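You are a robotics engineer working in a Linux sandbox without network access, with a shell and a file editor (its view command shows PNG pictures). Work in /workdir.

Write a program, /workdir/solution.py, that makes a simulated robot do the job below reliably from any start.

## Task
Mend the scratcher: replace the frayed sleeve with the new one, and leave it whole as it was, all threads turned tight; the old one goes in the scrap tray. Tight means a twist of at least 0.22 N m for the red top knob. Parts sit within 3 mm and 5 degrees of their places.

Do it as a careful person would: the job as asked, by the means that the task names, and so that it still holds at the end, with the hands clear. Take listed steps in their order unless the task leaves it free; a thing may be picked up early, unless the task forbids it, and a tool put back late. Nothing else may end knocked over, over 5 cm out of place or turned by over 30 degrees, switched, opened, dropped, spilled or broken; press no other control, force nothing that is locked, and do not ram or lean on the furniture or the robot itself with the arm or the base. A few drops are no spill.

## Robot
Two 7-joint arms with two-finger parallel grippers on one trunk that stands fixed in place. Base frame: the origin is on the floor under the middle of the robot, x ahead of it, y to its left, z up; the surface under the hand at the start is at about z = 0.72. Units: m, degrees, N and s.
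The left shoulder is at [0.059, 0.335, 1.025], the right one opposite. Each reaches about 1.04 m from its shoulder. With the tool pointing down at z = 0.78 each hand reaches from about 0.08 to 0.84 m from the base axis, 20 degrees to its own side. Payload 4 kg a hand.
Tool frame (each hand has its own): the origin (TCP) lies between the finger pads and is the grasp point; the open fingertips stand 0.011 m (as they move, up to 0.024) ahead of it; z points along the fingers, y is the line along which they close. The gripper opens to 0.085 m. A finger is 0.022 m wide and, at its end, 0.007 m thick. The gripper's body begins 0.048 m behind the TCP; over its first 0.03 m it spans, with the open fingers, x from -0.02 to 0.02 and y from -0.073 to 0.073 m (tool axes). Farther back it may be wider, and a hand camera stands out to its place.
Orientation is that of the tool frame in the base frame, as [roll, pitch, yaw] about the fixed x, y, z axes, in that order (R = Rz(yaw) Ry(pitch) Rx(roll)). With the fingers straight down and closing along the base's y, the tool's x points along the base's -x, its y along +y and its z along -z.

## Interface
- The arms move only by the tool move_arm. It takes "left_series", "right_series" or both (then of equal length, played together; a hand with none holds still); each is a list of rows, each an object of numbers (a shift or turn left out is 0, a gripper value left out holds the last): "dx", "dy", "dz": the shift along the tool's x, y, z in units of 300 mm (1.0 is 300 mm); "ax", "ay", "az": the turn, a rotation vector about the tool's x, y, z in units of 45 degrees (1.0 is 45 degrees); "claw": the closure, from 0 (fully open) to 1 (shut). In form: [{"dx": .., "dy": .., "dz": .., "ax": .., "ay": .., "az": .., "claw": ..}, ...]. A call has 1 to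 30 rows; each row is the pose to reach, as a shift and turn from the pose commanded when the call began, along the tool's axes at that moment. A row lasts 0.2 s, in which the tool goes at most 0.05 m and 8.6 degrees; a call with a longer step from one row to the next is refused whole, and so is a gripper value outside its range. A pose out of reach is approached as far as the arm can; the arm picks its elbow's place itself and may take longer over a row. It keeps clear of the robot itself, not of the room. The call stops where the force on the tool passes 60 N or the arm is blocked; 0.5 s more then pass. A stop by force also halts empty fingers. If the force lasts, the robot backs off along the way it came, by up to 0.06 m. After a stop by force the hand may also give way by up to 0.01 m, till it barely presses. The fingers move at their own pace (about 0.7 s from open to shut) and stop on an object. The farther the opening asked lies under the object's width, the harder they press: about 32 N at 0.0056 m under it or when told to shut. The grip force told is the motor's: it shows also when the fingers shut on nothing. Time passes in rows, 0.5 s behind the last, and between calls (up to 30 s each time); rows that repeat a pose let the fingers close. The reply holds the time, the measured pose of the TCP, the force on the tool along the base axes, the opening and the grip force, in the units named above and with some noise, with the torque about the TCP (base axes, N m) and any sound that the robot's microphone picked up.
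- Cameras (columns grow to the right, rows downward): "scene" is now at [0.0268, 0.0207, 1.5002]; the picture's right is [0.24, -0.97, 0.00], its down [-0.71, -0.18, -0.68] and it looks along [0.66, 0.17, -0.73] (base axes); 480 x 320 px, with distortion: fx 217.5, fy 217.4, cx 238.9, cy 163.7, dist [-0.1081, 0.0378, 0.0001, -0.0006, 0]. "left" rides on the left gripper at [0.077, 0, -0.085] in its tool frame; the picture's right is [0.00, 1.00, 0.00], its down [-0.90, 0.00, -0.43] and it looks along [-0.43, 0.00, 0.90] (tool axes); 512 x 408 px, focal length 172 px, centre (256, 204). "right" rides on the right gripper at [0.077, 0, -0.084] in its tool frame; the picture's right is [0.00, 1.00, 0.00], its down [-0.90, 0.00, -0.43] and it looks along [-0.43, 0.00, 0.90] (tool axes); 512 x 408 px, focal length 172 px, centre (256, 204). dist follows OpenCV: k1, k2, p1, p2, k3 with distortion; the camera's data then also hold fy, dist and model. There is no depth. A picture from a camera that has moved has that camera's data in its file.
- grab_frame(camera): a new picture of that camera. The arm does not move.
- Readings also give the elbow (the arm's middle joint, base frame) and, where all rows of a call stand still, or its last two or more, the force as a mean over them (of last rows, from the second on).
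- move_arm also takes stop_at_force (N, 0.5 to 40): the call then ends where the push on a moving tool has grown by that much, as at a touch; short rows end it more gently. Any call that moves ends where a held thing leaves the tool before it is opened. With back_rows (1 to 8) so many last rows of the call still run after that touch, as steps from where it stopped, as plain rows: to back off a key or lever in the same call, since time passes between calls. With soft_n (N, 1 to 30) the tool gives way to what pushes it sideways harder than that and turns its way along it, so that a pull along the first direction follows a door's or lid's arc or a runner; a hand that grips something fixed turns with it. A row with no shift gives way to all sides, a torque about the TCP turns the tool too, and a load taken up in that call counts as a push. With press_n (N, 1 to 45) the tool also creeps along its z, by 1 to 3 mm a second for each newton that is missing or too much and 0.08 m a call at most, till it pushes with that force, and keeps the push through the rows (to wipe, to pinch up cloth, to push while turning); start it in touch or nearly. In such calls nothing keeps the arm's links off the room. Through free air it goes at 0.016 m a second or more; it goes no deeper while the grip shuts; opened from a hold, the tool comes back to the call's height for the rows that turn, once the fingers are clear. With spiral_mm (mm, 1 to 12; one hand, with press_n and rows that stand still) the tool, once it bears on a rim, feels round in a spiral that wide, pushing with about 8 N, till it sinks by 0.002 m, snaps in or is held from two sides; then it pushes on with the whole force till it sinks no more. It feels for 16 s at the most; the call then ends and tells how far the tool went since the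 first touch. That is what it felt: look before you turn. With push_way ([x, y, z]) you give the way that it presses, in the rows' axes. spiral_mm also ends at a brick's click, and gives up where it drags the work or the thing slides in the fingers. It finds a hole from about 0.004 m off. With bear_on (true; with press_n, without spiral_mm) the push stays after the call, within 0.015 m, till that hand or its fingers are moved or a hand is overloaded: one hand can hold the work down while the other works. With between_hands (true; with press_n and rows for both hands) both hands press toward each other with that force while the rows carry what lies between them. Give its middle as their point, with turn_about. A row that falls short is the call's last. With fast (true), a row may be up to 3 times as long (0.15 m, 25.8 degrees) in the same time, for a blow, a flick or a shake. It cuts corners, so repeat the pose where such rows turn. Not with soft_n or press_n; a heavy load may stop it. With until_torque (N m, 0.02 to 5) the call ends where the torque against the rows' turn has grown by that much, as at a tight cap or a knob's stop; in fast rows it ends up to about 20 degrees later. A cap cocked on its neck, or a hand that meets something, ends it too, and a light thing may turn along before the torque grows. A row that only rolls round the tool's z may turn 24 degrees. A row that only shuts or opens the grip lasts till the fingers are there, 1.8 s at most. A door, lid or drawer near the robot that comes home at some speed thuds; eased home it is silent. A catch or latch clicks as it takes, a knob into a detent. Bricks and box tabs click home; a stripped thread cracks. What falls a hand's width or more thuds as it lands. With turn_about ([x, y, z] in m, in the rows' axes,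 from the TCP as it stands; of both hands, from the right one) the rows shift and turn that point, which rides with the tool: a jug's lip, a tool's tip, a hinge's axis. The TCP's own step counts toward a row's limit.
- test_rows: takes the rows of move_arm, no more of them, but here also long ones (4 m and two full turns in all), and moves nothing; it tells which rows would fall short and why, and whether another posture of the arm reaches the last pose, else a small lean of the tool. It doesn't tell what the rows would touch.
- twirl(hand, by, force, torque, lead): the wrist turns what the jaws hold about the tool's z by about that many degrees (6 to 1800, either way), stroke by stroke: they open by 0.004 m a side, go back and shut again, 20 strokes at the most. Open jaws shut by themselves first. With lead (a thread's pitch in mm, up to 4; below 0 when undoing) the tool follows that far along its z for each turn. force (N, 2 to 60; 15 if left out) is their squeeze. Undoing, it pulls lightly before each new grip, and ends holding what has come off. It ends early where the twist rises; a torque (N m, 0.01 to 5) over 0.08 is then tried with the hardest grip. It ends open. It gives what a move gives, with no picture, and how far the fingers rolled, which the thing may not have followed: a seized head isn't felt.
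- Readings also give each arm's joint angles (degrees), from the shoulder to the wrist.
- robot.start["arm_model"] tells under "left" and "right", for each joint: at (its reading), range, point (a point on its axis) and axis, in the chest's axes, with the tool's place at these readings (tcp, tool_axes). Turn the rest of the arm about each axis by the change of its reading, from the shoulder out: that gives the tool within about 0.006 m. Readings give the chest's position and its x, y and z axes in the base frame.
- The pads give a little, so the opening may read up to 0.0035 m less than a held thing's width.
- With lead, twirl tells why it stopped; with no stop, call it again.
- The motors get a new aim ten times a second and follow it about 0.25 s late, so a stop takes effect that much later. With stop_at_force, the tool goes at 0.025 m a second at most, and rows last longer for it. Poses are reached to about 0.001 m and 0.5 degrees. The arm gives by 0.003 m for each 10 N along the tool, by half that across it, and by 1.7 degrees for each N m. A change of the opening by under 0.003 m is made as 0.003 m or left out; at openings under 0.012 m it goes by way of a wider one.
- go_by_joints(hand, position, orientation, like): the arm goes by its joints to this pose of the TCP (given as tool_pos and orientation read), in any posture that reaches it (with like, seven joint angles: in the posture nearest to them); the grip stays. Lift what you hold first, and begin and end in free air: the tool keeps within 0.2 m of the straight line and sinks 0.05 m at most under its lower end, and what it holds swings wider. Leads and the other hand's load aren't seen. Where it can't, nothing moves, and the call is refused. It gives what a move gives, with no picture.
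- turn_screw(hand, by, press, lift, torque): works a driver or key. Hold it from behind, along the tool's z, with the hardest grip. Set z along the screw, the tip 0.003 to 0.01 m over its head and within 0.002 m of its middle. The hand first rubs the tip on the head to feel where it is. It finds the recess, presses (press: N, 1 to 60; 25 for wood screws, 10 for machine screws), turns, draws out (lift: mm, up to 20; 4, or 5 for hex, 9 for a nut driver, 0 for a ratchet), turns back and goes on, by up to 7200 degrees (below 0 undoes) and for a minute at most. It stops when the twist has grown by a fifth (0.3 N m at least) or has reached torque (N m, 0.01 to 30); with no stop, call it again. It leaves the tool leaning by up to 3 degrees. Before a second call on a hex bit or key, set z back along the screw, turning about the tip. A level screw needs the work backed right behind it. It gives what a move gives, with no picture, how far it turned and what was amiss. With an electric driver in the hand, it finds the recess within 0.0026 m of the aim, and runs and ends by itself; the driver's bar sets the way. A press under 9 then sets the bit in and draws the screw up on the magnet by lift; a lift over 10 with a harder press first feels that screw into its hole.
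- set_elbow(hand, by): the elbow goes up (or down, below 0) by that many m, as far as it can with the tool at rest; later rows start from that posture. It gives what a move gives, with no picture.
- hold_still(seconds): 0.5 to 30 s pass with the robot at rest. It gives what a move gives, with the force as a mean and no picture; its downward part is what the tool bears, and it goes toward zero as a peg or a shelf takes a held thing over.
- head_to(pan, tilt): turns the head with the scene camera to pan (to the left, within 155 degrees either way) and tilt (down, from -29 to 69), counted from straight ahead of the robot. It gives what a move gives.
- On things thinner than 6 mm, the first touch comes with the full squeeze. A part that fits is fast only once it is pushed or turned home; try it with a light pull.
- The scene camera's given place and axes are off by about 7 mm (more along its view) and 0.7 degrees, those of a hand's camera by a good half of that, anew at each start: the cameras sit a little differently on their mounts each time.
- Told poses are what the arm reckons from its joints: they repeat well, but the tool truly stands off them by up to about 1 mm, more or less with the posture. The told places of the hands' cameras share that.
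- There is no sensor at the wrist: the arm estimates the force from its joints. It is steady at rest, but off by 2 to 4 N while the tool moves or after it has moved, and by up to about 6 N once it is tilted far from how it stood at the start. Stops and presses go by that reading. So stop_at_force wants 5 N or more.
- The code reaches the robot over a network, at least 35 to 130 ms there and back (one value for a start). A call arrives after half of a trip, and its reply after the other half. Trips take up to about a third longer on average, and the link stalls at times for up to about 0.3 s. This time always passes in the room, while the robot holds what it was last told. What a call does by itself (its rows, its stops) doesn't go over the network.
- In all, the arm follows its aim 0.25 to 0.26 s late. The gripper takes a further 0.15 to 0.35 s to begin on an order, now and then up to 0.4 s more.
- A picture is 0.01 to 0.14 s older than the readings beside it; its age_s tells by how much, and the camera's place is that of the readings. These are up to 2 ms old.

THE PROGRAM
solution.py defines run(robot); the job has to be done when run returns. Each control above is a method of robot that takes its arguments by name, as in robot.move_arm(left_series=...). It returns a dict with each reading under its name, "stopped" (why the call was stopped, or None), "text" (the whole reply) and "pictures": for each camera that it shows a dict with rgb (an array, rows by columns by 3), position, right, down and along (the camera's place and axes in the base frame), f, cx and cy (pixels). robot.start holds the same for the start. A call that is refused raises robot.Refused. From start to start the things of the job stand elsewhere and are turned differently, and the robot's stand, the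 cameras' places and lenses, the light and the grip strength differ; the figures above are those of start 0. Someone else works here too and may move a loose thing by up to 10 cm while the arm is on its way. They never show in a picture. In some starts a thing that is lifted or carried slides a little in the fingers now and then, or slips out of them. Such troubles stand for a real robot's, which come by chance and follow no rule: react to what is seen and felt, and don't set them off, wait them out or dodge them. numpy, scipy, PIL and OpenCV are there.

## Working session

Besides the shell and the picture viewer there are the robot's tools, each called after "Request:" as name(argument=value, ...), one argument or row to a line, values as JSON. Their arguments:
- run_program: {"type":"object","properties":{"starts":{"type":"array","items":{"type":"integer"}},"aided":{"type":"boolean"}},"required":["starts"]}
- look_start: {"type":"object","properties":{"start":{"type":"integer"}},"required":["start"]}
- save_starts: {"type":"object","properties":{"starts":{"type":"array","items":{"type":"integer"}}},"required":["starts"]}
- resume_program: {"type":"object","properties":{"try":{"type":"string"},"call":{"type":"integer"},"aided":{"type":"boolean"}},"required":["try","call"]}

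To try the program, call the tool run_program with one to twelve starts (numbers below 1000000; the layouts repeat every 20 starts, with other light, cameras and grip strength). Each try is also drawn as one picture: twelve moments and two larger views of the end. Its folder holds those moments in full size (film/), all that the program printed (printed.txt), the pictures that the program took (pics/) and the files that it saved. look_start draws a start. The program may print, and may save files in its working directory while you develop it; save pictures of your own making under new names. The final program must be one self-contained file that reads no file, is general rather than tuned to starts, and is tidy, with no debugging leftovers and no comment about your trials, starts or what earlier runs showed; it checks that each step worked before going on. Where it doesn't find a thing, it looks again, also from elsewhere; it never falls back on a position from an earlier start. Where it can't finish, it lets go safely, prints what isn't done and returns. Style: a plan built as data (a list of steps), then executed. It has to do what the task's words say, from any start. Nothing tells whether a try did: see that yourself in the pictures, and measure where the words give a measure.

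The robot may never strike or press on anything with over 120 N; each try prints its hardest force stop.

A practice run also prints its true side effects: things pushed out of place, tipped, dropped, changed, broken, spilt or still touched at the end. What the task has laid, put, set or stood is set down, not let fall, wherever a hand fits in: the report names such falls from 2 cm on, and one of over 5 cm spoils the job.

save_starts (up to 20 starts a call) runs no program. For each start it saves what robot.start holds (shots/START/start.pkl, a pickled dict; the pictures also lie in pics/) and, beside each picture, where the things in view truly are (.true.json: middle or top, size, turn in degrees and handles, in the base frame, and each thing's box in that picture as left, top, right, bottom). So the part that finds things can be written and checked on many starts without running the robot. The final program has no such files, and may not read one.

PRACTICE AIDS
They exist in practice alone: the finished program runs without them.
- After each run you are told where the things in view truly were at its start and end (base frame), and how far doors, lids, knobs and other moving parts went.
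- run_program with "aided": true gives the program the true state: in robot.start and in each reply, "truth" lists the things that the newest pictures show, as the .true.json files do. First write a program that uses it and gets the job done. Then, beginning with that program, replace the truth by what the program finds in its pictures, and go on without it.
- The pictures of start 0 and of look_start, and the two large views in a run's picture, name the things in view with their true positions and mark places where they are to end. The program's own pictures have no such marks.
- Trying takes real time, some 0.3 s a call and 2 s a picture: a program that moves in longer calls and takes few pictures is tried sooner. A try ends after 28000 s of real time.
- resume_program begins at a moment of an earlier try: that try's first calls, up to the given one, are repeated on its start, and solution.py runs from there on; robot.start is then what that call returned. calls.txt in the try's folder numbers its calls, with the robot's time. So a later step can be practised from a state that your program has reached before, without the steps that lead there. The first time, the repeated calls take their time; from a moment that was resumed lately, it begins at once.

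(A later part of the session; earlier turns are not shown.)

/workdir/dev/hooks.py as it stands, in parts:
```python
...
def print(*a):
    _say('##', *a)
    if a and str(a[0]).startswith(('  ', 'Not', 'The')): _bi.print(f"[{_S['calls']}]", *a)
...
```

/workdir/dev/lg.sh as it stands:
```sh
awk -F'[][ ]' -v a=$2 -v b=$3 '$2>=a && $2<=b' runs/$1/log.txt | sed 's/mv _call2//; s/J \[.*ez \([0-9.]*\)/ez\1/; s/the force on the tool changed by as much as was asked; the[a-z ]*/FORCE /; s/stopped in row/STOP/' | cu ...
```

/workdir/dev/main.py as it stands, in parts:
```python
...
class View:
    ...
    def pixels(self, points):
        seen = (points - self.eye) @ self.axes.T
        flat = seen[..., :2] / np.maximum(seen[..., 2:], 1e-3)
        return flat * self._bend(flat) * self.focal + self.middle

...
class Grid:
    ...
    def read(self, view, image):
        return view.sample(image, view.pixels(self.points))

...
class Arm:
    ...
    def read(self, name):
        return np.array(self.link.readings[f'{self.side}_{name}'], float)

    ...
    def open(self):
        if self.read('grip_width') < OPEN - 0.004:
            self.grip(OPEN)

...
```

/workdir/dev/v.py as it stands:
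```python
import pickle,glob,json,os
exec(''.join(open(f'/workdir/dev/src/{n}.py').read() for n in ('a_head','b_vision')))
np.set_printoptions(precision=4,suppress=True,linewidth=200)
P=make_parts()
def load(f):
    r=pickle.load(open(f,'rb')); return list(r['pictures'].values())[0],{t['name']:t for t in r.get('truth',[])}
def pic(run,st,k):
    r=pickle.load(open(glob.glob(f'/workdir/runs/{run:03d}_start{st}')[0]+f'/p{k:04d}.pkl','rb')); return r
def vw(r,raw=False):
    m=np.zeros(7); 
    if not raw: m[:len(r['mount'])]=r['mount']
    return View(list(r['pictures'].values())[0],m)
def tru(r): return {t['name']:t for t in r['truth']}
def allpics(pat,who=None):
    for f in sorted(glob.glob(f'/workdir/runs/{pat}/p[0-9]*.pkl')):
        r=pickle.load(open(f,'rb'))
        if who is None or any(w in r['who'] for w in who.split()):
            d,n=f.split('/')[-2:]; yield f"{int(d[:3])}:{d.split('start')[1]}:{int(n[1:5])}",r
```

```bash
cd /workdir && sh dev/lg.sh 027_start49 363 470 210 | grep -v "NONE" | cut -c1-200
```

```text
[363 790s] ##   DROP blue sleeve z 0.97 -> [0.517, -0.043, 0.748] 90
[364 790s]  see plate head (-4.2 -3.2) 
[365 793s]  mv _move2 l 8 [0.4985, 0.1681, 0.9939] F [-1.1, -0.4, 0.8] Tz 0.11 w 0.0853 0.1 ez1.4  
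[366 793s]  see find_lying blue sleeve (1.2 0.6 -0.1) 0.55 lean 89/90 h 101
[367 797s]  mv _move2 l 9 [0.5121, 0.0208, 0.8599] F [-0.7, 0.5, 0.4] Tz 0.26 w 0.0853 0.1 ez1.33  
[368 797s]  see find_lying blue sleeve (1.1 1.0 0.2) 0.63 lean 90/90 h 101
[368 797s]  ways blue sleeve left 48 cost -0.15 (2.6 -13.3 5.9) tilt 15 swing 39 room 0.019 lean 90 at [ 0.518 -0.042  0.748] 0.0s
[368 797s]  ways blue sleeve right 66 cost -0.16 (3.3 -17.0 2.9) tilt 62 swing 70 room 0.020 lean 90 at [ 0.518 -0.042  0.748] 0.0s
[369 802s]  mv _move2 l 16 [0.4493, 0.4201, 1.0799] F [-2.1, 0.6, -0.7] Tz 0.13 w 0.0853 0.0 ez1.44  
[371 809s]  mv _move2 r 14 [0.5223, -0.0582, 0.975] F [-1.6, -0.9, 2.2] Tz -0.14 w 0.0847 0.1 ez1.33  
[372 816s]  mv _move2 r 18 [0.5215, -0.059, 0.801] F [-0.7, 2.9, 1.7] Tz 0.08 w 0.0853 0.0 ez1.23  
[373 818s]  mv grip r 1 [0.5213, -0.0591, 0.8014] F [-0.7, 3.0, 1.9] Tz 0.09 w 0.0719 0.1 ez1.23  
[374 820s]  mv right_up r 6 [0.521, -0.0584, 0.7517] F [-0.4, 1.0, 1.6] Tz 0.22 w 0.0719 0.0 ez1.19  
[375 823s]  mv grip r 1 [0.5216, -0.0586, 0.7516] F [-2.9, 1.1, 1.7] Tz -0.18 w 0.0545 33.2 ez1.19  
[375 823s]  spot blue sleeve right [ 0.5  -0.07  0.76] 0.0s
[376 826s]  mv _move2 r 15 [0.5011, -0.0677, 0.8283] F [-1.0, -0.1, -0.1] Tz 0.11 w 0.0545 33.6 ez1.24   load err (-0.1 0.7 0.2) tilt 3 est 2.2
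[377 826s]  see load blue sleeve True change (-0.1 -0.6 1.1) err (-0.2 0.1 1.3) lean 17.3 true 3
[378 828s]  mv _move2 r 1 [0.5007, -0.0664, 0.8289] F [-2.9, -1.1, -1.5] Tz 0.22 w 0.0545 33.8 ez1.24   load err (-0.6 0.4 0.9) tilt 3 est 17.5
[379 831s]  mv lower r 15 [0.5002, -0.0673, 0.7765] F [1.4, -0.6, -0.7] Tz 0.06 w 0.0545 32.9 ez1.21 STOP 13 (right hand): FORCE (-0.1 -0.5 0.5) tilt 1 est 17.5
[380 832s]  mv grip r 1 [0.5003, -0.0671, 0.7768] F [1.3, -0.5, 0.1] Tz 0.06 w 0.0853 0.1 ez1.21  
[381 834s]  mv _move2 r 3 [0.5029, -0.0347, 0.8065] F [-2.0, -1.5, -1.2] Tz 0.21 w 0.0853 0.1 ez1.22  
[382 838s]  mv _move2 r 16 [0.494, -0.1345, 0.86] F [-1.0, 0.5, 4.0] Tz 0.23 w 0.0853 0.1 ez1.37  
[383 838s]  see find_standing blue sleeve (-0.4 1.0 -0.1) 0.93 lean 0/0 h 0
[384 841s]  mv _move2 r 13 [0.4486, -0.4202, 1.0801] F [0.1, 1.6, 0.2] Tz 0.26 w 0.0853 0.1 ez1.44  
[386 847s]  mv _move2 l 10 [0.559, 0.2278, 0.9734] F [-1.7, -1.0, 0.6] Tz 0.19 w 0.0853 0.1 ez1.36  
[387 847s]  see plate hand (-2.0 -0.6) 
[388 849s]  mv _move2 l 3 [0.5936, 0.1363, 0.9492] F [-0.4, -0.2, -0.3] Tz 0.12 w 0.0853 0.0 ez1.35  
[389 849s]  see stud (0.1 -1.1) 0.87
[390 851s]  mv _move2 l 7 [0.4951, 0.0571, 0.9738] F [0.4, -0.8, 1.2] Tz -0.06 w 0.0853 0.0 ez1.36  
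[391 851s]  see find_standing blue sleeve (-0.3 -0.8 -0.1) 0.90 lean 0/0 h 0
[392 856s]  mv _move2 l 13 [0.4971, 0.0194, 0.8586] F [-0.2, 0.2, 0.2] Tz 0.08 w 0.0853 0.0 ez1.28  
[393 856s]  see find_standing blue sleeve (-0.1 -0.8 -0.2) 0.85 lean 0/0 h 0
[394 860s]  mv _move2 l 8 [0.498, -0.0028, 0.7888] F [-0.9, -0.4, 0.5] Tz 0.05 w 0.0853 0.0 ez1.22  
[395 860s]  see find_standing blue sleeve (0.1 -0.6 -0.6) 0.87 lean 0/0 h 0
[396 864s]  mv _move2 l 7 [0.5015, -0.0711, 0.7731] F [-0.7, -0.2, 0.9] Tz 0.06 w 0.0853 0.0 ez1.2  
[397 864s]  see find_standing blue sleeve (-0.0 -1.1 -1.2) 0.83 lean 0/0 h 0
[398 866s]  mv grip l 1 [0.5016, -0.0707, 0.7733] F [-0.8, -0.4, 0.3] Tz 0.05 w 0.0551 33.5 ez1.2  
[399 868s]  mv _move2 l 19 [0.5011, -0.0699, 0.9249] F [0.1, -0.1, -0.1] Tz -0.01 w 0.0473 1.2 ez1.32 STOP 7 (left hand): the held thing left the tool; the commanded pose is now the   load err (4.1 77
[399 868s] ##   the blue sleeve slipped out of the left hand
[400 869s]  mv grip l 1 [0.5011, -0.0701, 0.9252] F [0.0, 0.5, 0.5] Tz -0.02 w 0.0847 0.1 ez1.32  
[401 872s]  mv _move2 l 5 [0.5013, -0.0697, 0.974] F [-0.8, 0.0, 0.7] Tz -0.1 w 0.0847 0.1 ez1.35  
[402 872s]  see plate head (-13.4 -10.1) 
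[403 876s]  mv _move2 l 15 [0.45, 0.4204, 1.0801] F [-1.1, -0.5, -0.5] Tz 0.09 w 0.0847 0.0 ez1.44  
[404 878s]  mv _move2 r 9 [0.4895, -0.1837, 0.9936] F [0.2, -0.4, -0.8] Tz 0.02 w 0.0853 0.0 ez1.42  
[405 878s]  see find_lying blue sleeve (0.2 -0.2 0.0) 0.66 lean 90/90 h 90
[406 881s]  mv _move2 r 4 [0.4893, -0.2131, 0.8598] F [0.6, 2.3, 0.4] Tz 0.17 w 0.0853 0.1 ez1.39  
[407 881s]  see find_lying blue sleeve (0.6 -0.5 -0.3) 0.68 lean 90/90 h 89
[407 881s]  ways blue sleeve left 48 cost -0.14 (0.2 17.3 2.8) tilt 62 swing 44 room 0.032 lean 90 at [ 0.498 -0.149  0.748] 0.0s
[407 881s]  ways blue sleeve right 66 cost -0.21 (0.1 14.5 5.5) tilt 25 swing 65 room 0.062 lean 90 at [ 0.498 -0.149  0.748] 0.0s
[408 885s]  mv _move2 r 13 [0.4974, -0.1339, 0.9733] F [-0.5, -2.2, -0.1] Tz 0.15 w 0.0853 0.1 ez1.36  
[409 893s]  mv _move2 r 18 [0.4978, -0.1343, 0.8034] F [-0.1, -0.4, 0.2] Tz 0.11 w 0.0853 0.0 ez1.3  
[410 894s]  mv grip r 1 [0.4977, -0.1343, 0.8032] F [-0.2, -0.5, 0.2] Tz 0.13 w 0.0725 0.1 ez1.3  
[411 896s]  mv right_up r 6 [0.4978, -0.1343, 0.7528] F [0.1, -2.1, 1.0] Tz 0.1 w 0.0725 0.0 ez1.27  
[412 898s]  mv grip r 1 [0.4979, -0.1338, 0.7532] F [0.2, -0.4, 0.3] Tz 0.07 w 0.0539 33.2 ez1.27  
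[412 898s]  spot blue sleeve right [ 0.5  -0.15  0.76] 0.0s
[413 902s]  mv _move2 r 15 [0.4994, -0.156, 0.8253] F [-2.1, 2.2, 1.1] Tz -0.19 w 0.0455 0.1 ez1.15 STOP 15 (right hand): the held thing left the tool; the commanded pose is now th  load err (7.1 90.1
[413 902s] ##   the blue sleeve slipped out of the right hand
[414 903s]  mv grip r 1 [0.4993, -0.1559, 0.825] F [-0.9, 1.8, 1.3] Tz -0.09 w 0.0853 0.1 ez1.15  
[415 910s]  mv _move2 r 15 [0.4991, -0.1558, 0.9743] F [-1.7, 0.0, 0.5] Tz -0.25 w 0.0853 0.0 ez1.28  
[416 910s]  see plate head (-13.8 -10.1) 
[417 912s]  mv _move2 r 7 [0.4849, -0.2645, 0.994] F [-0.1, 0.4, 0.4] Tz -0.01 w 0.0853 0.0 ez1.41  
[418 912s]  see find_lying blue sleeve (-0.5 -0.0 0.1) 0.65 lean 90/90 h 84
[419 915s]  mv _move2 r 7 [0.4729, -0.3016, 0.8591] F [-2.3, -1.7, -1.9] Tz 0.0 w 0.0853 0.0 ez1.37  
[420 915s]  see find_lying blue sleeve (-0.6 -0.9 -0.2) 0.68 lean 90/90 h 84
[420 915s]  ways blue sleeve left 29 cost -0.12 (1.8 17.2 2.9) tilt 62 swing 44 room 0.036 lean 90 at [ 0.492 -0.242  0.748] 0.0s
[420 915s]  ways blue sleeve right 66 cost -0.21 (1.5 14.5 5.5) tilt 25 swing 70 room 0.108 lean 90 at [ 0.492 -0.242  0.748] 0.0s
[421 919s]  mv _move2 r 13 [0.4942, -0.2267, 0.9743] F [-2.8, 0.4, 0.6] Tz 0.38 w 0.0853 0.0 ez1.37  
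[422 927s]  mv _move2 r 18 [0.494, -0.2274, 0.8032] F [-1.3, 0.1, 2.1] Tz 0.21 w 0.0853 0.1 ez1.31  
[423 928s]  mv grip r 1 [0.4939, -0.2273, 0.8031] F [-1.6, 0.2, 2.1] Tz 0.23 w 0.0725 0.1 ez1.31  
[424 931s]  mv right_up r 5 [0.4949, -0.2274, 0.753] F [-0.6, -0.8, -0.7] Tz 0.16 w 0.0725 0.0 ez1.28  
[425 932s]  mv grip r 1 [0.4949, -0.2274, 0.753] F [-0.6, -0.8, -0.6] Tz 0.17 w 0.0539 33.7 ez1.28  
[425 932s]  spot blue sleeve right [ 0.5  -0.23  0.76] 0.0s
[426 936s]  mv _move2 r 14 [0.4991, -0.2351, 0.825] F [0.2, 3.0, -0.1] Tz 0.07 w 0.0539 33.6 ez1.05   load err (-0.8 -0.1 -0.7) tilt 1 est 0.3
[427 936s]  see load blue sleeve True change (0.2 0.8 0.3) err (-0.6 0.7 -0.4) lean 0.3 true 1
[428 937s]  mv _move2 r 1 [0.4988, -0.236, 0.8203] F [0.0, 1.9, 0.3] Tz 0.09 w 0.0539 33.7 ez1.05   load err (-0.9 0.9 -0.1) tilt 1 est 0.3
[429 940s]  mv lower r 15 [0.4992, -0.2359, 0.7735] F [0.7, 3.0, 1.9] Tz 0.32 w 0.0539 33.4 ez1.01 STOP 12 (right hand): FORCE (-0.5 0.9 0.1) tilt 1 est 0.3
[430 942s]  mv grip r 1 [0.4982, -0.236, 0.7738] F [0.0, 1.9, 2.1] Tz 0.21 w 0.0853 0.0 ez1.01  
[431 943s]  mv _move2 r 4 [0.4851, -0.3033, 0.7883] F [1.3, 2.6, 0.0] Tz 0.17 w 0.0853 0.2 ez1.02  
[432 943s]  see find_standing blue sleeve (-0.2 0.6 -0.1) 0.91 lean 0/0 h 0
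[433 947s]  mv _move2 r 16 [0.5792, 0.0378, 0.9752] F [-1.8, 0.7, 2.2] Tz 0.08 w 0.0853 0.1 ez1.19  
[434 947s]  see plate hand (-2.6 -0.4) 
[435 950s]  mv _move2 r 3 [0.5933, 0.1353, 0.9501] F [-1.3, 2.2, -1.0] Tz -0.21 w 0.0853 0.0 ez1.18  
[436 950s]  see stud (-0.4 -0.5) 0.85
[437 954s]  mv _move2 r 16 [0.4758, -0.3548, 0.9728] F [-1.6, 1.2, 0.7] Tz -0.08 w 0.0853 0.1 ez1.14  
[438 954s]  see find_standing blue sleeve (-1.0 1.1 -0.1) 0.94 lean 0/0 h 0
[439 960s]  mv _move2 r 13 [0.4818, -0.3173, 0.8581] F [-0.8, -0.3, 2.7] Tz 0.09 w 0.0853 0.1 ez1.07  
[440 960s]  see find_standing blue sleeve (-0.2 0.8 -0.1) 0.86 lean 0/0 h 0
[441 964s]  mv _move2 r 8 [0.4868, -0.2963, 0.7887] F [-0.8, 1.4, 2.3] Tz -0.01 w 0.0853 0.1 ez1.02  
[442 964s]  see find_standing blue sleeve (-0.1 0.7 -0.1) 0.91 lean 0/0 h 0
[443 967s]  mv _move2 r 7 [0.5002, -0.2299, 0.7735] F [-0.7, 1.9, 1.9] Tz 0.03 w 0.0853 0.2 ez1.01  
[444 967s]  see find_standing blue sleeve (-0.0 0.4 -0.2) 0.85 lean 0/0 h 0
[445 970s]  mv grip r 1 [0.5003, -0.2297, 0.7737] F [-0.5, 2.1, 1.9] Tz 0.13 w 0.0539 25.6 ez1.01  
[446 971s]  mv _move2 r 25 [0.5202, -0.1548, 0.8213] F [0.3, 1.7, 0.6] Tz 0.15 w 0.0476 0.1 ez1.05 STOP 6 (right hand): the held thing left the tool; the commanded pose is now the  load err (8.0 44.3 
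[446 971s] ##   the blue sleeve slipped out of the right hand
[447 973s]  mv grip r 1 [0.5199, -0.1549, 0.8212] F [0.3, 1.3, 0.4] Tz 0.19 w 0.0853 0.0 ez1.06  
[448 980s]  mv _move2 r 16 [0.5193, -0.1547, 0.974] F [-0.1, 3.0, -1.7] Tz -0.17 w 0.0853 0.0 ez1.17  
[449 980s]  see plate head (-13.8 -10.0) 
[450 982s]  mv _move2 r 8 [0.4952, -0.2671, 0.994] F [-0.8, 1.2, 0.6] Tz 0.02 w 0.0853 0.1 ez1.36  
[451 982s]  see find_standing blue sleeve (-0.9 1.2 -0.0) 0.95 lean 0/0 h 0
[452 984s]  mv _move2 r 4 [0.4962, -0.2608, 0.86] F [0.2, 1.4, 0.0] Tz 0.17 w 0.0853 0.0 ez1.31  
[453 984s]  see find_standing blue sleeve (-0.4 0.9 -0.1) 0.95 lean 0/0 h 0
[454 988s]  mv _move2 r 13 [0.5796, 0.0381, 0.974] F [0.0, 3.3, 2.7] Tz 0.19 w 0.0853 0.1 ez1.18  
[455 988s]  see plate hand (-2.8 -0.5) 
[456 990s]  mv _move2 r 3 [0.5935, 0.1353, 0.9486] F [-0.6, 2.1, 0.0] Tz -0.07 w 0.0853 0.1 ez1.17  
[457 990s]  see stud (-0.3 -0.9) 0.89
[458 994s]  mv _move2 r 15 [0.4848, -0.3237, 0.9741] F [0.2, 1.2, 3.7] Tz 0.13 w 0.0853 0.1 ez1.12  
[459 994s]  see find_standing blue sleeve (-0.8 1.0 -0.1) 0.93 lean 0/0 h 0
[460 1000s]  mv _move2 r 13 [0.4921, -0.2881, 0.8586] F [-1.9, 1.3, 3.0] Tz -0.09 w 0.0853 0.0 ez1.05  
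[461 1000s]  see find_standing blue sleeve (-0.7 0.9 -0.2) 0.87 lean 0/0 h 0
[462 1004s]  mv _move2 r 8 [0.4975, -0.2662, 0.7889] F [0.4, 1.8, 0.1] Tz 0.2 w 0.0853 0.0 ez1.01  
[463 1004s]  see find_standing blue sleeve (-0.1 0.8 -0.1) 0.93 lean 0/0 h 0
[464 1008s]  mv _move2 r 7 [0.5119, -0.1999, 0.7737] F [0.0, 0.3, 0.5] Tz 0.24 w 0.0853 0.0 ez1.0  
[465 1008s]  see find_standing blue sleeve (-0.1 0.5 -0.2) 0.85 lean 0/0 h 0
[466 1011s]  mv grip r 1 [0.5124, -0.1993, 0.7739] F [-0.4, 0.5, 1.4] Tz 0.01 w 0.0551 33.4 ez1.0  
[467 1012s]  mv _move2 r 23 [0.5378, -0.0957, 0.8211] F [0.0, 0.4, 0.5] Tz 0.07 w 0.0467 0.3 ez1.05 STOP 7 (right hand): the held thing left the tool; the commanded pose is now the  load err (16.8 56.
[467 1012s] ##   the blue sleeve slipped out of the right hand
[468 1014s]  mv grip r 1 [0.5378, -0.0959, 0.8211] F [0.0, 0.2, 2.0] Tz 0.17 w 0.0853 0.1 ez1.05  
[469 1020s]  mv _move2 r 16 [0.5376, -0.096, 0.9742] F [-1.2, 4.4, -0.6] Tz -0.21 w 0.0853 0.1 ez1.17  
[470 1020s]  see plate head (-13.8 -10.2) 
```

```bash
cd /workdir && sh dev/lg.sh 027_start51 312 446 230 | grep -v "NONE\|see find_ball" | cut -c1-210
```

```text
[312 634s]  mv _move2 r 18 [0.533, -0.1803, 0.8804] F [-2.8, -1.2, 1.2] Tz 0.14 w 0.0391 0.0 ez1.36 STOP 7 (right hand): the held thing left the tool; the commanded pose is now the  load err (149.1 -67.0 128.6)
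[312 634s] ##   the red knob slipped out of the right hand
[313 636s]  mv grip r 1 [0.533, -0.1801, 0.8804] F [-2.3, -2.0, 1.6] Tz 0.14 w 0.0853 0.1 ez1.36  
[314 640s]  mv _move2 r 10 [0.5333, -0.1796, 0.9744] F [0.2, -1.5, -0.2] Tz 0.05 w 0.0853 0.1 ez1.39  
[316 642s]  mv _move2 r 6 [0.5013, -0.2891, 0.9947] F [2.1, -0.1, 2.1] Tz 0.09 w 0.0853 0.0 ez1.42  
[318 645s]  mv _move2 r 11 [0.3446, -0.2458, 0.82] F [-1.9, -0.7, 3.1] Tz 0.0 w 0.0853 0.0 ez1.38  
[320 649s]  mv _move2 r 14 [0.4332, -0.1352, 0.8196] F [0.8, 1.3, 2.2] Tz 0.09 w 0.0853 0.0 ez1.34  
[322 652s]  mv _move2 r 12 [0.2177, -0.1811, 0.9936] F [-0.6, 0.5, 0.9] Tz 0.08 w 0.0853 0.1 ez1.43  
[324 655s]  mv _move2 r 10 [0.3122, -0.0937, 0.8198] F [0.0, -1.6, 2.1] Tz 0.1 w 0.0853 0.0 ez1.37  
[325 655s]  see knob_pose red knob (-1.6 1.3 -1.7) -0.10 lean 149/150 h -35
[325 655s]  ways red knob left 113 cost 0.82 (4.2 -2.9 10.9) tilt 25 swing -25 room 0.059 lean 149 at [ 0.313 -0.104  0.743] 0.1s
[325 655s]  ways red knob right 88 cost 0.79 (8.7 -6.1 5.6) tilt 62 swing 104 room 0.037 lean 149 at [ 0.313 -0.104  0.743] 0.1s
[326 658s]  mv _move2 r 10 [0.3219, -0.1102, 0.9738] F [-1.3, -1.0, 0.2] Tz -0.27 w 0.0853 0.0 ez1.25  
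[327 666s]  mv _move2 r 18 [0.3215, -0.1097, 0.7991] F [-0.8, 0.1, 1.5] Tz -0.02 w 0.0853 0.1 ez1.13  
[329 667s]  mv grip r 1 [0.3215, -0.1097, 0.7992] F [-0.9, 0.2, 1.5] Tz -0.02 w 0.0645 0.1 ez1.13  
[330 670s]  mv right_up r 6 [0.3221, -0.1103, 0.749] F [1.0, 0.1, 1.6] Tz 0.1 w 0.0645 0.1 ez1.09  
[331 672s]  mv grip r 1 [0.322, -0.11, 0.7489] F [1.3, 0.9, 0.9] Tz 0.12 w 0.0477 23.4 ez1.09  
[331 672s]  spot red knob right [ 0.36 -0.13  0.74] 0.0s
[332 673s]  mv _move2 r 17 [0.3263, -0.1117, 0.7983] F [-0.3, -1.0, 1.4] Tz -0.14 w 0.0363 0.1 ez1.19 STOP 4 (right hand): the held thing left the tool; the commanded pose is now the  load err (12.7 -3.8 46.3) 
[332 673s] ##   the red knob slipped out of the right hand
[333 675s]  mv grip r 1 [0.3265, -0.112, 0.7982] F [0.0, -0.6, 0.8] Tz -0.1 w 0.0849 0.1 ez1.19  
[334 682s]  mv _move2 r 18 [0.3269, -0.1118, 0.9748] F [-1.1, -0.4, -0.1] Tz -0.24 w 0.0849 0.0 ez1.3  
[335 682s]  see plate head (-15.9 17.1) 
[336 686s]  mv _move2 r 11 [0.3415, -0.2178, 0.9934] F [-0.6, -0.6, 0.1] Tz 0.07 w 0.0849 0.1 ez1.43  
[338 688s]  mv _move2 r 5 [0.3372, -0.2384, 0.8196] F [-0.4, -0.5, 1.0] Tz 0.04 w 0.0849 0.1 ez1.36  
[340 691s]  mv _move2 r 14 [0.4218, -0.1228, 0.8203] F [-0.4, -0.4, 2.0] Tz -0.04 w 0.0849 0.0 ez1.33  
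[342 695s]  mv _move2 r 12 [0.2087, -0.1772, 0.9946] F [0.4, 1.0, 1.2] Tz 0.14 w 0.0849 0.0 ez1.42  
[344 698s]  mv _move2 r 10 [0.3, -0.0883, 0.8194] F [0.9, 0.0, 1.3] Tz 0.22 w 0.0849 0.0 ez1.34  
[345 698s]  see knob_pose red knob (-2.9 2.3 -1.9) -0.23 lean 126/123 h -38
[345 698s]  ways red knob left 116 cost 0.78 (0.7 -5.0 10.9) tilt 25 swing 21 room 0.075 lean 126 at [ 0.302 -0.099  0.743] 0.1s
[345 698s]  ways red knob right 90 cost 0.75 (3.5 -8.5 7.7) tilt 50 swing 70 room 0.065 lean 126 at [ 0.302 -0.099  0.743] 0.1s
[346 700s]  mv _move2 r 5 [0.3054, -0.107, 0.9738] F [0.4, -1.0, 0.7] Tz -0.05 w 0.0849 0.0 ez1.39  
[347 707s]  mv _move2 r 18 [0.3067, -0.1064, 0.811] F [0.4, -0.2, 1.0] Tz 0.09 w 0.0849 0.1 ez1.32  
[347 707s] ##   the right arm did not get there: the pose is out of reach
[348 714s]  mv _move2 r 17 [0.3065, -0.1062, 0.9737] F [0.7, -1.6, -0.2] Tz 0.01 w 0.0849 0.1 ez1.41  
[349 714s]  see plate head (-18.4 22.3) 
[350 718s]  mv _move2 r 11 [0.3369, -0.238, 0.8191] F [-1.3, -1.4, 1.8] Tz 0.03 w 0.0849 0.2 ez1.37  
[352 721s]  mv _move2 r 14 [0.4221, -0.1236, 0.8191] F [0.5, -0.6, 3.8] Tz 0.1 w 0.0849 0.1 ez1.35  
[354 724s]  mv _move2 r 12 [0.2087, -0.1776, 0.9941] F [0.7, -1.7, 2.0] Tz 0.13 w 0.0849 0.1 ez1.43  
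[356 727s]  mv _move2 r 10 [0.2988, -0.0882, 0.8197] F [-0.3, 0.2, 0.8] Tz 0.19 w 0.0849 0.0 ez1.39  
[357 727s]  see knob_pose red knob (-2.8 2.3 -2.1) -0.28 lean 126/123 h -38
[357 727s]  ways red knob left 116 cost 0.78 (0.7 -5.0 10.9) tilt 25 swing 21 room 0.075 lean 126 at [ 0.302 -0.099  0.743] 0.1s
[357 727s]  ways red knob right 89 cost 0.76 (4.1 -9.8 5.6) tilt 62 swing 70 room 0.063 lean 126 at [ 0.302 -0.099  0.743] 0.1s
[358 729s]  mv _move2 r 6 [0.3061, -0.1081, 0.974] F [0.8, 0.4, 1.0] Tz 0.1 w 0.0849 0.1 ez1.38  
[359 734s]  mv _move2 r 18 [0.3075, -0.1073, 0.8764] F [0.6, 1.0, 1.4] Tz 0.15 w 0.0849 0.0 ez1.32  
[359 734s] ##   the right arm did not get there: the pose is out of reach
[360 739s]  mv _move2 r 10 [0.3072, -0.1075, 0.9736] F [1.7, -1.2, -1.1] Tz 0.0 w 0.0849 0.1 ez1.38  
[362 742s]  mv _move2 r 12 [0.3365, -0.239, 0.8199] F [0.4, 0.6, 1.1] Tz 0.07 w 0.0849 0.0 ez1.37  
[364 745s]  mv _move2 r 14 [0.4214, -0.1242, 0.82] F [-1.7, -0.3, 1.5] Tz 0.16 w 0.0849 0.1 ez1.35  
[366 749s]  mv _move2 r 12 [0.2088, -0.1779, 0.994] F [0.7, -1.1, 2.5] Tz 0.17 w 0.0849 0.0 ez1.43  
[368 752s]  mv _move2 r 10 [0.2995, -0.0879, 0.8195] F [0.3, -0.9, 1.3] Tz 0.14 w 0.0849 0.0 ez1.39  
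[369 752s]  see knob_pose red knob (-2.9 2.4 -2.3) -0.22 lean 126/123 h -38
[369 752s]  ways red knob left 116 cost 0.78 (0.7 -5.0 10.9) tilt 25 swing 21 room 0.075 lean 126 at [ 0.302 -0.099  0.743] 0.1s
[369 752s]  ways red knob right 88 cost 0.77 (5.6 -7.3 7.7) tilt 50 swing 85 room 0.055 lean 126 at [ 0.302 -0.099  0.743] 0.1s
[370 754s]  mv _move2 r 7 [0.3073, -0.1061, 0.9743] F [0.5, 0.3, -0.4] Tz 0.03 w 0.0849 0.1 ez1.39  
[371 762s]  mv _move2 r 18 [0.3075, -0.1059, 0.8016] F [-1.0, -0.1, 1.6] Tz -0.12 w 0.0849 0.1 ez1.29  
[373 763s]  mv grip r 1 [0.3076, -0.1059, 0.8015] F [-1.2, -0.1, 1.8] Tz -0.15 w 0.0639 0.1 ez1.29  
[374 766s]  mv right_up r 6 [0.3075, -0.1056, 0.7513] F [-0.1, 0.4, 0.4] Tz 0.1 w 0.0639 0.1 ez1.26  
[375 768s]  mv grip r 1 [0.3074, -0.1058, 0.7512] F [0.2, 0.3, 0.6] Tz 0.1 w 0.0459 18.7 ez1.26  
[375 768s]  spot red knob right [ 0.36 -0.13  0.74] 0.0s
[376 771s]  mv _move2 r 12 [0.3579, -0.1266, 0.8029] F [-0.6, -2.3, 1.0] Tz 0.2 w 0.0459 18.5 ez1.31   load err (-2.4 2.2 0.2) tilt 57 est 59.7
[377 771s]  see load red knob True change (0.2 0.2 -0.2) err (-2.2 2.4 -0.0) lean 59.7 true 57
[378 772s]  mv _move2 r 1 [0.3578, -0.1267, 0.8029] F [-0.4, -2.3, 0.8] Tz 0.17 w 0.0459 19.1 ez1.31   load err (-2.3 2.3 -0.0) tilt 57 est 59.8
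[379 775s]  mv lower r 15 [0.3582, -0.1278, 0.7542] F [-0.7, -3.1, 1.7] Tz 0.23 w 0.0459 18.9 ez1.29 STOP 12 (right hand): FORCE (-1.9 3.2 0.2) tilt 58 est 59.8
[380 776s]  mv grip r 1 [0.3582, -0.1273, 0.7543] F [0.0, -2.6, 1.5] Tz 0.14 w 0.0849 0.0 ez1.29  
[381 777s]  mv _move2 r 2 [0.3482, -0.1081, 0.7881] F [-0.2, -1.9, 0.6] Tz 0.08 w 0.0849 0.0 ez1.3  
[382 782s]  mv _move2 r 20 [0.3699, -0.2741, 0.8195] F [-1.5, 0.8, 3.7] Tz 0.11 w 0.0849 0.1 ez1.34  
[384 786s]  mv _move2 r 14 [0.4734, -0.1767, 0.8205] F [-0.8, -1.1, 1.3] Tz 0.04 w 0.0849 0.0 ez1.31  
[386 789s]  mv _move2 r 12 [0.2539, -0.1924, 0.9932] F [0.4, -1.1, 1.9] Tz 0.06 w 0.0849 0.0 ez1.43  
[388 792s]  mv _move2 r 10 [0.3593, -0.1203, 0.8188] F [-1.3, 0.0, 0.7] Tz 0.01 w 0.0849 0.1 ez1.35  
[389 792s]  see knob_pose red knob (-1.5 3.6 -1.0) -0.17 lean 38/58 h 125
[389 792s]  ways red knob left 112 cost -0.19 (-2.4 3.4 11.3) tilt 20 swing -3 room 0.046 lean 38 at [ 0.354 -0.135  0.743] 0.1s
[389 792s]  ways red knob right 93 cost -0.23 (-2.9 4.2 10.9) tilt 25 swing 90 room 0.044 lean 38 at [ 0.354 -0.135  0.743] 0.1s
[390 796s]  mv _move2 r 11 [0.3506, -0.1316, 0.9734] F [2.1, -2.4, 1.1] Tz 0.12 w 0.0849 0.0 ez1.37  
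[391 804s]  mv _move2 r 17 [0.3514, -0.1307, 0.8039] F [0.3, -2.0, 3.1] Tz 0.16 w 0.0849 0.1 ez1.31  
[393 805s]  mv grip r 1 [0.3514, -0.1308, 0.8039] F [0.3, -2.1, 3.2] Tz 0.17 w 0.0639 0.0 ez1.31  
[394 808s]  mv right_up r 5 [0.3513, -0.131, 0.7546] F [-0.3, -2.3, 2.6] Tz 0.36 w 0.0639 0.0 ez1.28  
[395 810s]  mv grip r 1 [0.3511, -0.1312, 0.7545] F [-0.5, -2.0, 2.3] Tz 0.34 w 0.0477 23.1 ez1.27  
[395 810s]  spot red knob right [ 0.36 -0.13  0.74] 0.0s
[396 812s]  mv _move2 r 8 [0.3604, -0.1324, 0.796] F [-0.5, -0.1, -0.5] Tz 0.15 w 0.0477 23.6 ez1.37   load err (-1.9 4.1 0.4) tilt 97 est 0.2
[397 812s]  see load red knob True change (0.1 0.4 -0.2) err (-1.8 4.5 0.3) lean 0.2 true 97
[398 813s]  mv _move2 r 1 [0.3616, -0.1333, 0.7943] F [-1.3, -0.3, -0.6] Tz 0.09 w 0.0477 23.7 ez1.37   load err (-1.6 4.6 -0.4) tilt 97 est 0.2
[399 816s]  mv lower r 15 [0.3606, -0.1328, 0.7554] F [-0.1, -1.8, 1.2] Tz 0.1 w 0.0477 22.9 ez1.34 STOP 10 (right hand): FORCE (-1.6 4.1 -1.4) tilt 98 est 0.1
[400 817s]  mv lower r 7 [0.3612, -0.1325, 0.7541] F [-0.3, -0.7, -0.7] Tz 0.2 w 0.0468 21.2 ez1.34 STOP 2 (right hand): FORCE (-1.0 4.4 -3.7) tilt 98 est 0.1
[401 818s]  mv lower r 7 [0.3618, -0.1321, 0.7516] F [0.2, -1.8, 1.0] Tz 0.14 w 0.0459 19.5 ez1.34 STOP 3 (right hand): FORCE (-1.4 4.8 -5.2) tilt 98 est 0.1
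[402 819s]  mv grip r 1 [0.3615, -0.1329, 0.7514] F [0.6, -1.5, 1.1] Tz 0.17 w 0.0853 0.0 ez1.34  
[403 820s]  mv _move2 r 2 [0.3692, -0.1475, 0.7872] F [-0.6, -1.3, -0.7] Tz 0.13 w 0.0853 0.2 ez1.36  
[405 824s]  mv _move2 r 14 [0.5683, -0.0008, 0.9728] F [-0.5, -0.9, 2.1] Tz 0.13 w 0.0853 0.1 ez1.29  
[406 824s]  see plate hand (0.3 0.6) 
[407 825s]  mv _move2 r 1 [0.5676, -0.0007, 0.9496] F [0.6, -2.4, 0.7] Tz 0.15 w 0.0853 0.1 ez1.29  
[408 825s]  see stud (0.3 1.2) 0.85
[409 828s]  mv _move2 r 10 [0.3572, -0.1352, 0.9739] F [-0.3, -2.5, 2.0] Tz 0.13 w 0.0853 0.1 ez1.43  
[411 834s]  mv _move2 r 12 [0.3576, -0.1349, 0.8551] F [-0.7, -1.6, 3.0] Tz 0.1 w 0.0853 0.0 ez1.39  
[413 838s]  mv _move2 r 8 [0.3583, -0.136, 0.7848] F [-3.2, -2.1, 3.3] Tz 0.17 w 0.0853 0.1 ez1.36  
[415 840s]  mv _move2 r 5 [0.3581, -0.1373, 0.7429] F [0.1, -3.0, 2.9] Tz 0.25 w 0.0853 0.1 ez1.34  
[417 841s]  mv _move2 r 1 [0.3597, -0.1389, 0.7432] F [0.0, -2.1, 2.3] Tz 0.18 w 0.0853 0.1 ez1.34  
[418 843s]  mv grip r 1 [0.3597, -0.1389, 0.7435] F [0.1, -2.1, 2.6] Tz 0.18 w 0.0471 21.8 ez1.34  
[419 848s]  mv _move2 r 20 [0.5694, 0.0002, 0.9581] F [-1.2, -0.1, -0.6] Tz 0.08 w 0.0468 21.8 ez1.29   load err (0.3 -3.1 -8.3) tilt 101 est 0.2
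[420 848s]  see load red knob True change (1.1 7.0 8.6) err (1.4 3.9 -0.6) lean 0.2 true 101
[421 849s]  mv _move2 r 1 [0.5674, -0.0072, 0.9476] F [0.2, -1.4, 4.1] Tz 0.1 w 0.0468 21.5 ez1.29   load err (0.4 3.5 -0.2) tilt 102 est 0.3
[422 849s]  see plate head (-12.2 24.4) 
[423 851s]  mv revolve r 3 [0.5673, -0.0069, 0.9471] F [1.2, -1.3, 2.4] Tz 0.1 w 0.0468 21.7 ez1.31   load err (-2.8 2.5 0.4) tilt 101 est 0.1
[424 851s]  mv _move2 r 1 [0.5733, -0.0041, 0.9475] F [-1.5, -2.0, 3.9] Tz 0.1 w 0.0468 21.3 ez1.3   load err (-2.8 3.3 -0.2) tilt 101 est 0.1
[425 853s]  mv lower r 7 [0.5746, -0.0035, 0.9446] F [-1.2, -1.1, 1.6] Tz 0.14 w 0.0456 19.6 ez1.3 STOP 3 (right hand): FORCE (-2.5 2.9 -2.1) tilt 101 est 0.3
[426 853s]  see load red knob True change (1.0 0.0 0.6) err (-1.5 2.9 -1.6) lean 0.3 true 101
[427 870s]  mv feel_down r 3 [0.5737, -0.003, 0.9445] F [-2.3, -1.7, 5.9] Tz 0.12 w 0.0456 18.9 ez1.3  the right tool went since the first touch: [0.0001, 0.0011, -0.0003]  load err (-1.4 2.4 -1.7) tilt 101 est
[428 870s]  see load red knob True change (0.2 -0.0 0.1) err (-1.2 2.4 -1.5) lean 0.2 true 101
[429 887s]  mv feel_down r 3 [0.5735, -0.0019, 0.9441] F [0.7, -5.0, 7.2] Tz 0.09 w 0.0456 19.2 ez1.29  the right tool went since the first touch: [-0.0004, 0.001, -0.0002]  load err (-1.4 2.5 -1.9) tilt 100 es
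[430 887s]  see load red knob True change (-0.2 -0.2 0.0) err (-1.6 2.2 -1.8) lean 0.0 true 100
[431 904s]  mv feel_down r 3 [0.5736, -0.0008, 0.9438] F [-1.8, -4.1, 8.7] Tz 0.12 w 0.0456 18.6 ez1.29  the right tool went since the first touch: [0.0002, 0.001, -0.0003]  load err (-1.5 2.3 -2.1) tilt 100 es
[431 904s] ##   the knob does not find the stud
[431 904s]  spot red knob right [ 0.52 -0.19  0.74] 0.0s
[432 905s]  mv _move2 r 1 [0.5743, -0.0018, 0.9459] F [-0.9, -2.6, 1.2] Tz 0.07 w 0.0456 18.9 ez1.29   load err (-1.8 2.3 -2.0) tilt 100 est 0.3
[433 905s]  see load red knob True change (0.3 -0.0 0.2) err (-1.6 2.3 -1.8) lean 0.3 true 100
[434 906s]  mv _move2 r 1 [0.5742, -0.0019, 0.9503] F [-0.6, -3.2, -0.1] Tz -0.05 w 0.0456 19.1 ez1.29   load err (-1.7 2.2 -2.4) tilt 100 est 0.3
[435 906s]  see load red knob True change (-0.1 -0.1 -0.0) err (-0.8 2.1 -2.4) lean 0.3 true 100
[436 910s]  mv _move2 r 17 [0.5182, -0.196, 0.7821] F [-1.4, -1.7, 2.0] Tz 0.08 w 0.0456 18.7 ez1.28   load err (1.6 2.5 -0.4) tilt 96 est 0.4
[437 910s]  see load red knob True change (-0.1 1.1 -0.9) err (1.5 3.6 -0.2) lean 0.4 true 95
[438 911s]  mv _move2 r 1 [0.5194, -0.1971, 0.7832] F [-0.7, -1.2, 1.3] Tz 0.09 w 0.0456 18.7 ez1.28   load err (1.8 3.5 -0.1) tilt 95 est 0.4
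[439 914s]  mv lower r 15 [0.5189, -0.1969, 0.7422] F [-0.6, -1.3, 2.7] Tz 0.18 w 0.0456 18.7 ez1.26 STOP 10 (right hand): FORCE (1.3 3.7 -1.1) tilt 95 est 0.4
[440 915s]  mv lower r 7 [0.5188, -0.197, 0.7421] F [-0.6, -2.5, 2.4] Tz 0.16 w 0.0456 18.6 ez1.26 STOP 2 (right hand): FORCE (1.2 3.6 -1.2) tilt 95 est 0.4
[441 916s]  mv lower r 7 [0.5189, -0.1969, 0.7419] F [-0.2, -2.2, 1.3] Tz 0.14 w 0.0456 18.9 ez1.26 STOP 2 (right hand): FORCE (1.3 2.7 -1.4) tilt 94 est 0.4
[442 918s]  mv grip r 1 [0.5189, -0.1969, 0.7419] F [-0.1, -2.3, 1.5] Tz 0.14 w 0.0849 0.0 ez1.26  
[443 919s]  mv _move2 r 3 [0.5189, -0.196, 0.7843] F [-0.7, -0.7, -0.1] Tz 0.03 w 0.0849 0.1 ez1.28  
[445 927s]  mv _move2 r 20 [0.5194, -0.1972, 0.9748] F [0.4, -0.3, 0.0] Tz 0.05 w 0.0849 0.1 ez1.35  
[446 927s]  see plate head (-18.2 21.7) 
```

```bash
cd /workdir && grep -H "see knob_pose" runs/02[0-7]*/log.txt | grep -v "/0 h\|/1 h\|/2 h" | sed 's/runs.//; s/.log.txt//; s/see knob_pose red knob//' | cut -c1-120; sh dev/lg.sh 027_start33 406 530 200 | grep "##\|knob_pose\|ways\|see load"
```

```text
024_start13:[10 494s]   (1.4 -2.2 -2.6) -0.13 lean 147/150 h 115
024_start13:[33 551s]   (2.9 1.0 -1.6) -0.14 lean 58/58 h -148
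026_start47:[99 235s]   (-1.8 0.5 -2.1) -0.23 lean 152/150 h -28
026_start47:[119 276s]   (-0.8 1.9 -2.2) -0.08 lean 125/123 h -78
026_start47:[139 319s]   (2.1 0.2 -1.0) -0.08 lean 49/58 h -165
027_start33:[418 858s]   (-1.0 0.5 -3.1) -0.31 lean 149/150 h 17
027_start33:[438 898s]   (-1.5 3.6 -3.1) -0.22 lean 127/123 h -70
027_start33:[458 939s]   (-1.8 2.7 -1.4) -0.17 lean 37/58 h 105
027_start33:[521 1082s]   (-2.2 3.0 -2.3) -0.27 lean 58/101 h -62
027_start49:[93 219s]   (1.7 -0.3 -1.2) -0.18 lean 150/150 h -152
027_start49:[114 266s]   (1.7 -3.2 -2.7) -0.14 lean 127/123 h 120
027_start49:[134 315s]   (0.8 -1.3 -2.7) 0.07 lean 174/180 h 3
027_start49:[154 356s]   (-1.1 2.2 -2.7) -0.11 lean 125/123 h -58
027_start49:[174 397s]   (2.1 0.9 -1.6) -0.15 lean 49/58 h -132
027_start51:[325 655s]   (-1.6 1.3 -1.7) -0.10 lean 149/150 h -35
027_start51:[345 698s]   (-2.9 2.3 -1.9) -0.23 lean 126/123 h -38
027_start51:[357 727s]   (-2.8 2.3 -2.1) -0.28 lean 126/123 h -38
027_start51:[369 752s]   (-2.9 2.4 -2.3) -0.22 lean 126/123 h -38
027_start51:[389 792s]   (-1.5 3.6 -1.0) -0.17 lean 38/58 h 125
[406 836s] ##   DROP red knob z 0.78 -> [0.433, -0.196, 0.74] 150
[418 858s]  see knob_pose red knob (-1.0 0.5 -3.1) -0.31 lean 149/150 h 17
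[418 858s]  ways red knob left 82 cost 1.89 (0.0 -1.0 12.0) tilt 5 swing 32 room 0.012 lean 149 at [ 0.431 -0.196  0.743] 0.1s
[418 858s]  ways red knob right 96 cost 1.78 (0.4 -9.2 7.7) tilt 50 swing 73 room 0.015 lean 149 at [ 0.431 -0.196  0.743] 0.1s
[426 877s]  see load red knob True change (0.3 0.1 -0.2) err (-1.8 3.3 -1.6) lean 120.1 true 117
[438 898s]  see knob_pose red knob (-1.5 3.6 -3.1) -0.22 lean 127/123 h -70
[438 898s]  ways red knob left 32 cost 1.84 (-0.4 4.1 11.3) tilt 20 swing 28 room 0.062 lean 127 at [ 0.448 -0.268  0.743] 0.0s
[438 898s]  ways red knob right 100 cost 0.76 (-4.5 -9.6 5.6) tilt 62 swing 57 room 0.074 lean 127 at [ 0.448 -0.268  0.743] 0.1s
[446 918s]  see load red knob True change (0.6 0.0 -0.0) err (-1.7 2.9 -0.2) lean 60.3 true 62
[458 939s]  see knob_pose red knob (-1.8 2.7 -1.4) -0.17 lean 37/58 h 105
[458 939s]  ways red knob left 36 cost -0.15 (-1.1 4.0 11.3) tilt 20 swing 17 room 0.062 lean 37 at [ 0.438 -0.268  0.743] 0.0s
[458 939s]  ways red knob right 98 cost -0.22 (-1.3 4.9 10.9) tilt 25 swing 94 room 0.038 lean 37 at [ 0.438 -0.268  0.743] 0.1s
[466 959s]  see load red knob True change (0.6 0.6 -0.3) err (-1.0 4.4 0.7) lean 0.4 true 94
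[489 993s]  see load red knob True change (-1.0 5.7 7.8) err (-2.2 2.7 -1.5) lean 0.1 true 103
[495 997s]  see load red knob True change (1.5 0.1 1.0) err (-3.2 0.8 -1.2) lean 0.1 true 104
[497 1014s]  see load red knob True change (0.9 -0.6 0.9) err (-2.5 0.4 -1.8) lean 0.3 true 99
[499 1031s]  see load red knob True change (-1.0 0.8 3.4) err (-2.8 0.4 -1.7) lean 0.1 true 102
[500 1048s] ##   the knob does not find the stud
[502 1049s]  see load red knob True change (0.3 -0.2 0.3) err (-2.4 0.5 -2.3) lean 0.1 true 97
[504 1053s]  see load red knob True change (-0.9 1.2 -1.0) err (-1.6 2.2 -2.0) lean 0.1 true 99
[521 1082s]  see knob_pose red knob (-2.2 3.0 -2.3) -0.27 lean 58/101 h -62
[521 1082s]  ways red knob left 33 cost 0.01 (-1.9 3.6 11.3) tilt 20 swing 5 room 0.058 lean 58 at [ 0.438 -0.269  0.743] 0.0s
[521 1082s]  ways red knob right 98 cost -0.21 (3.2 -6.1 9.8) tilt 35 swing 109 room 0.074 lean 58 at [ 0.438 -0.269  0.743] 0.1s
[529 1102s]  see load red knob True change (0.2 0.2 -0.5) err (0.6 2.8 -0.1) lean 0.3 true 44
```

```bash
cd /workdir && cat > /tmp/m.py <<'EOF'
exec(open('/workdir/dev/v.py').read())
rows=[]
for run,st,ks in ((27,51,(383,385,387,389)),(27,51,(363,365,367,369))):
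    row=[]
    for k in ks:
        r=pic(run,st,k); v=vw(r); c=np.array(tru(r)['red top knob']['centre']); px=v.pixels(c).astype(int)
        im=np.pad(v.picture['rgb'][...,::-1],((60,60),(60,60),(0,0)))[px[1]+20:px[1]+100,px[0]+20:px[0]+100]
        row.append(cv2.resize(im,None,fx=4,fy=4,interpolation=cv2.INTER_CUBIC)); print(k,np.round(v.eye-c,3),tru(r)['red top knob'])
    rows.append(np.hstack(row))
cv2.imwrite('pics/a.png',np.vstack(rows))
EOF
python3 /tmp/m.py | cut -c1-260
```

```text
383 [ 0.013 -0.099  0.185] {'name': 'red top knob', 'centre': [0.356, -0.139, 0.746], 'size': [0.048, 0.048, 0.039], 'yaw': -132.0, 'tilt': 58, 'foot_top_z': [0.708, 0.784]}
385 [ 0.116 -0.002  0.186] {'name': 'red top knob', 'centre': [0.356, -0.139, 0.746], 'size': [0.048, 0.048, 0.039], 'yaw': -132.0, 'tilt': 58, 'foot_top_z': [0.708, 0.784]}
387 [-0.104 -0.017  0.359] {'name': 'red top knob', 'centre': [0.356, -0.139, 0.746], 'size': [0.048, 0.048, 0.039], 'yaw': -132.0, 'tilt': 58, 'foot_top_z': [0.708, 0.784]}
389 [0.002 0.055 0.185] {'name': 'red top knob', 'centre': [0.356, -0.139, 0.746], 'size': [0.048, 0.048, 0.039], 'yaw': -132.0, 'tilt': 58, 'foot_top_z': [0.708, 0.784]}
363 [ 0.025 -0.102  0.189] {'name': 'red top knob', 'centre': [0.305, -0.101, 0.742], 'size': [0.048, 0.048, 0.039], 'yaw': -141.0, 'tilt': 123, 'foot_top_z': [0.704, 0.779]}
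365 [0.11  0.013 0.189] {'name': 'red top knob', 'centre': [0.305, -0.101, 0.742], 'size': [0.048, 0.048, 0.039], 'yaw': -141.0, 'tilt': 123, 'foot_top_z': [0.704, 0.779]}
367 [-0.103 -0.041  0.363] {'name': 'red top knob', 'centre': [0.305, -0.101, 0.742], 'size': [0.048, 0.048, 0.039], 'yaw': -141.0, 'tilt': 123, 'foot_top_z': [0.704, 0.779]}
369 [-0.013  0.049  0.189] {'name': 'red top knob', 'centre': [0.305, -0.101, 0.742], 'size': [0.048, 0.048, 0.039], 'yaw': -141.0, 'tilt': 123, 'foot_top_z': [0.704, 0.779]}
```

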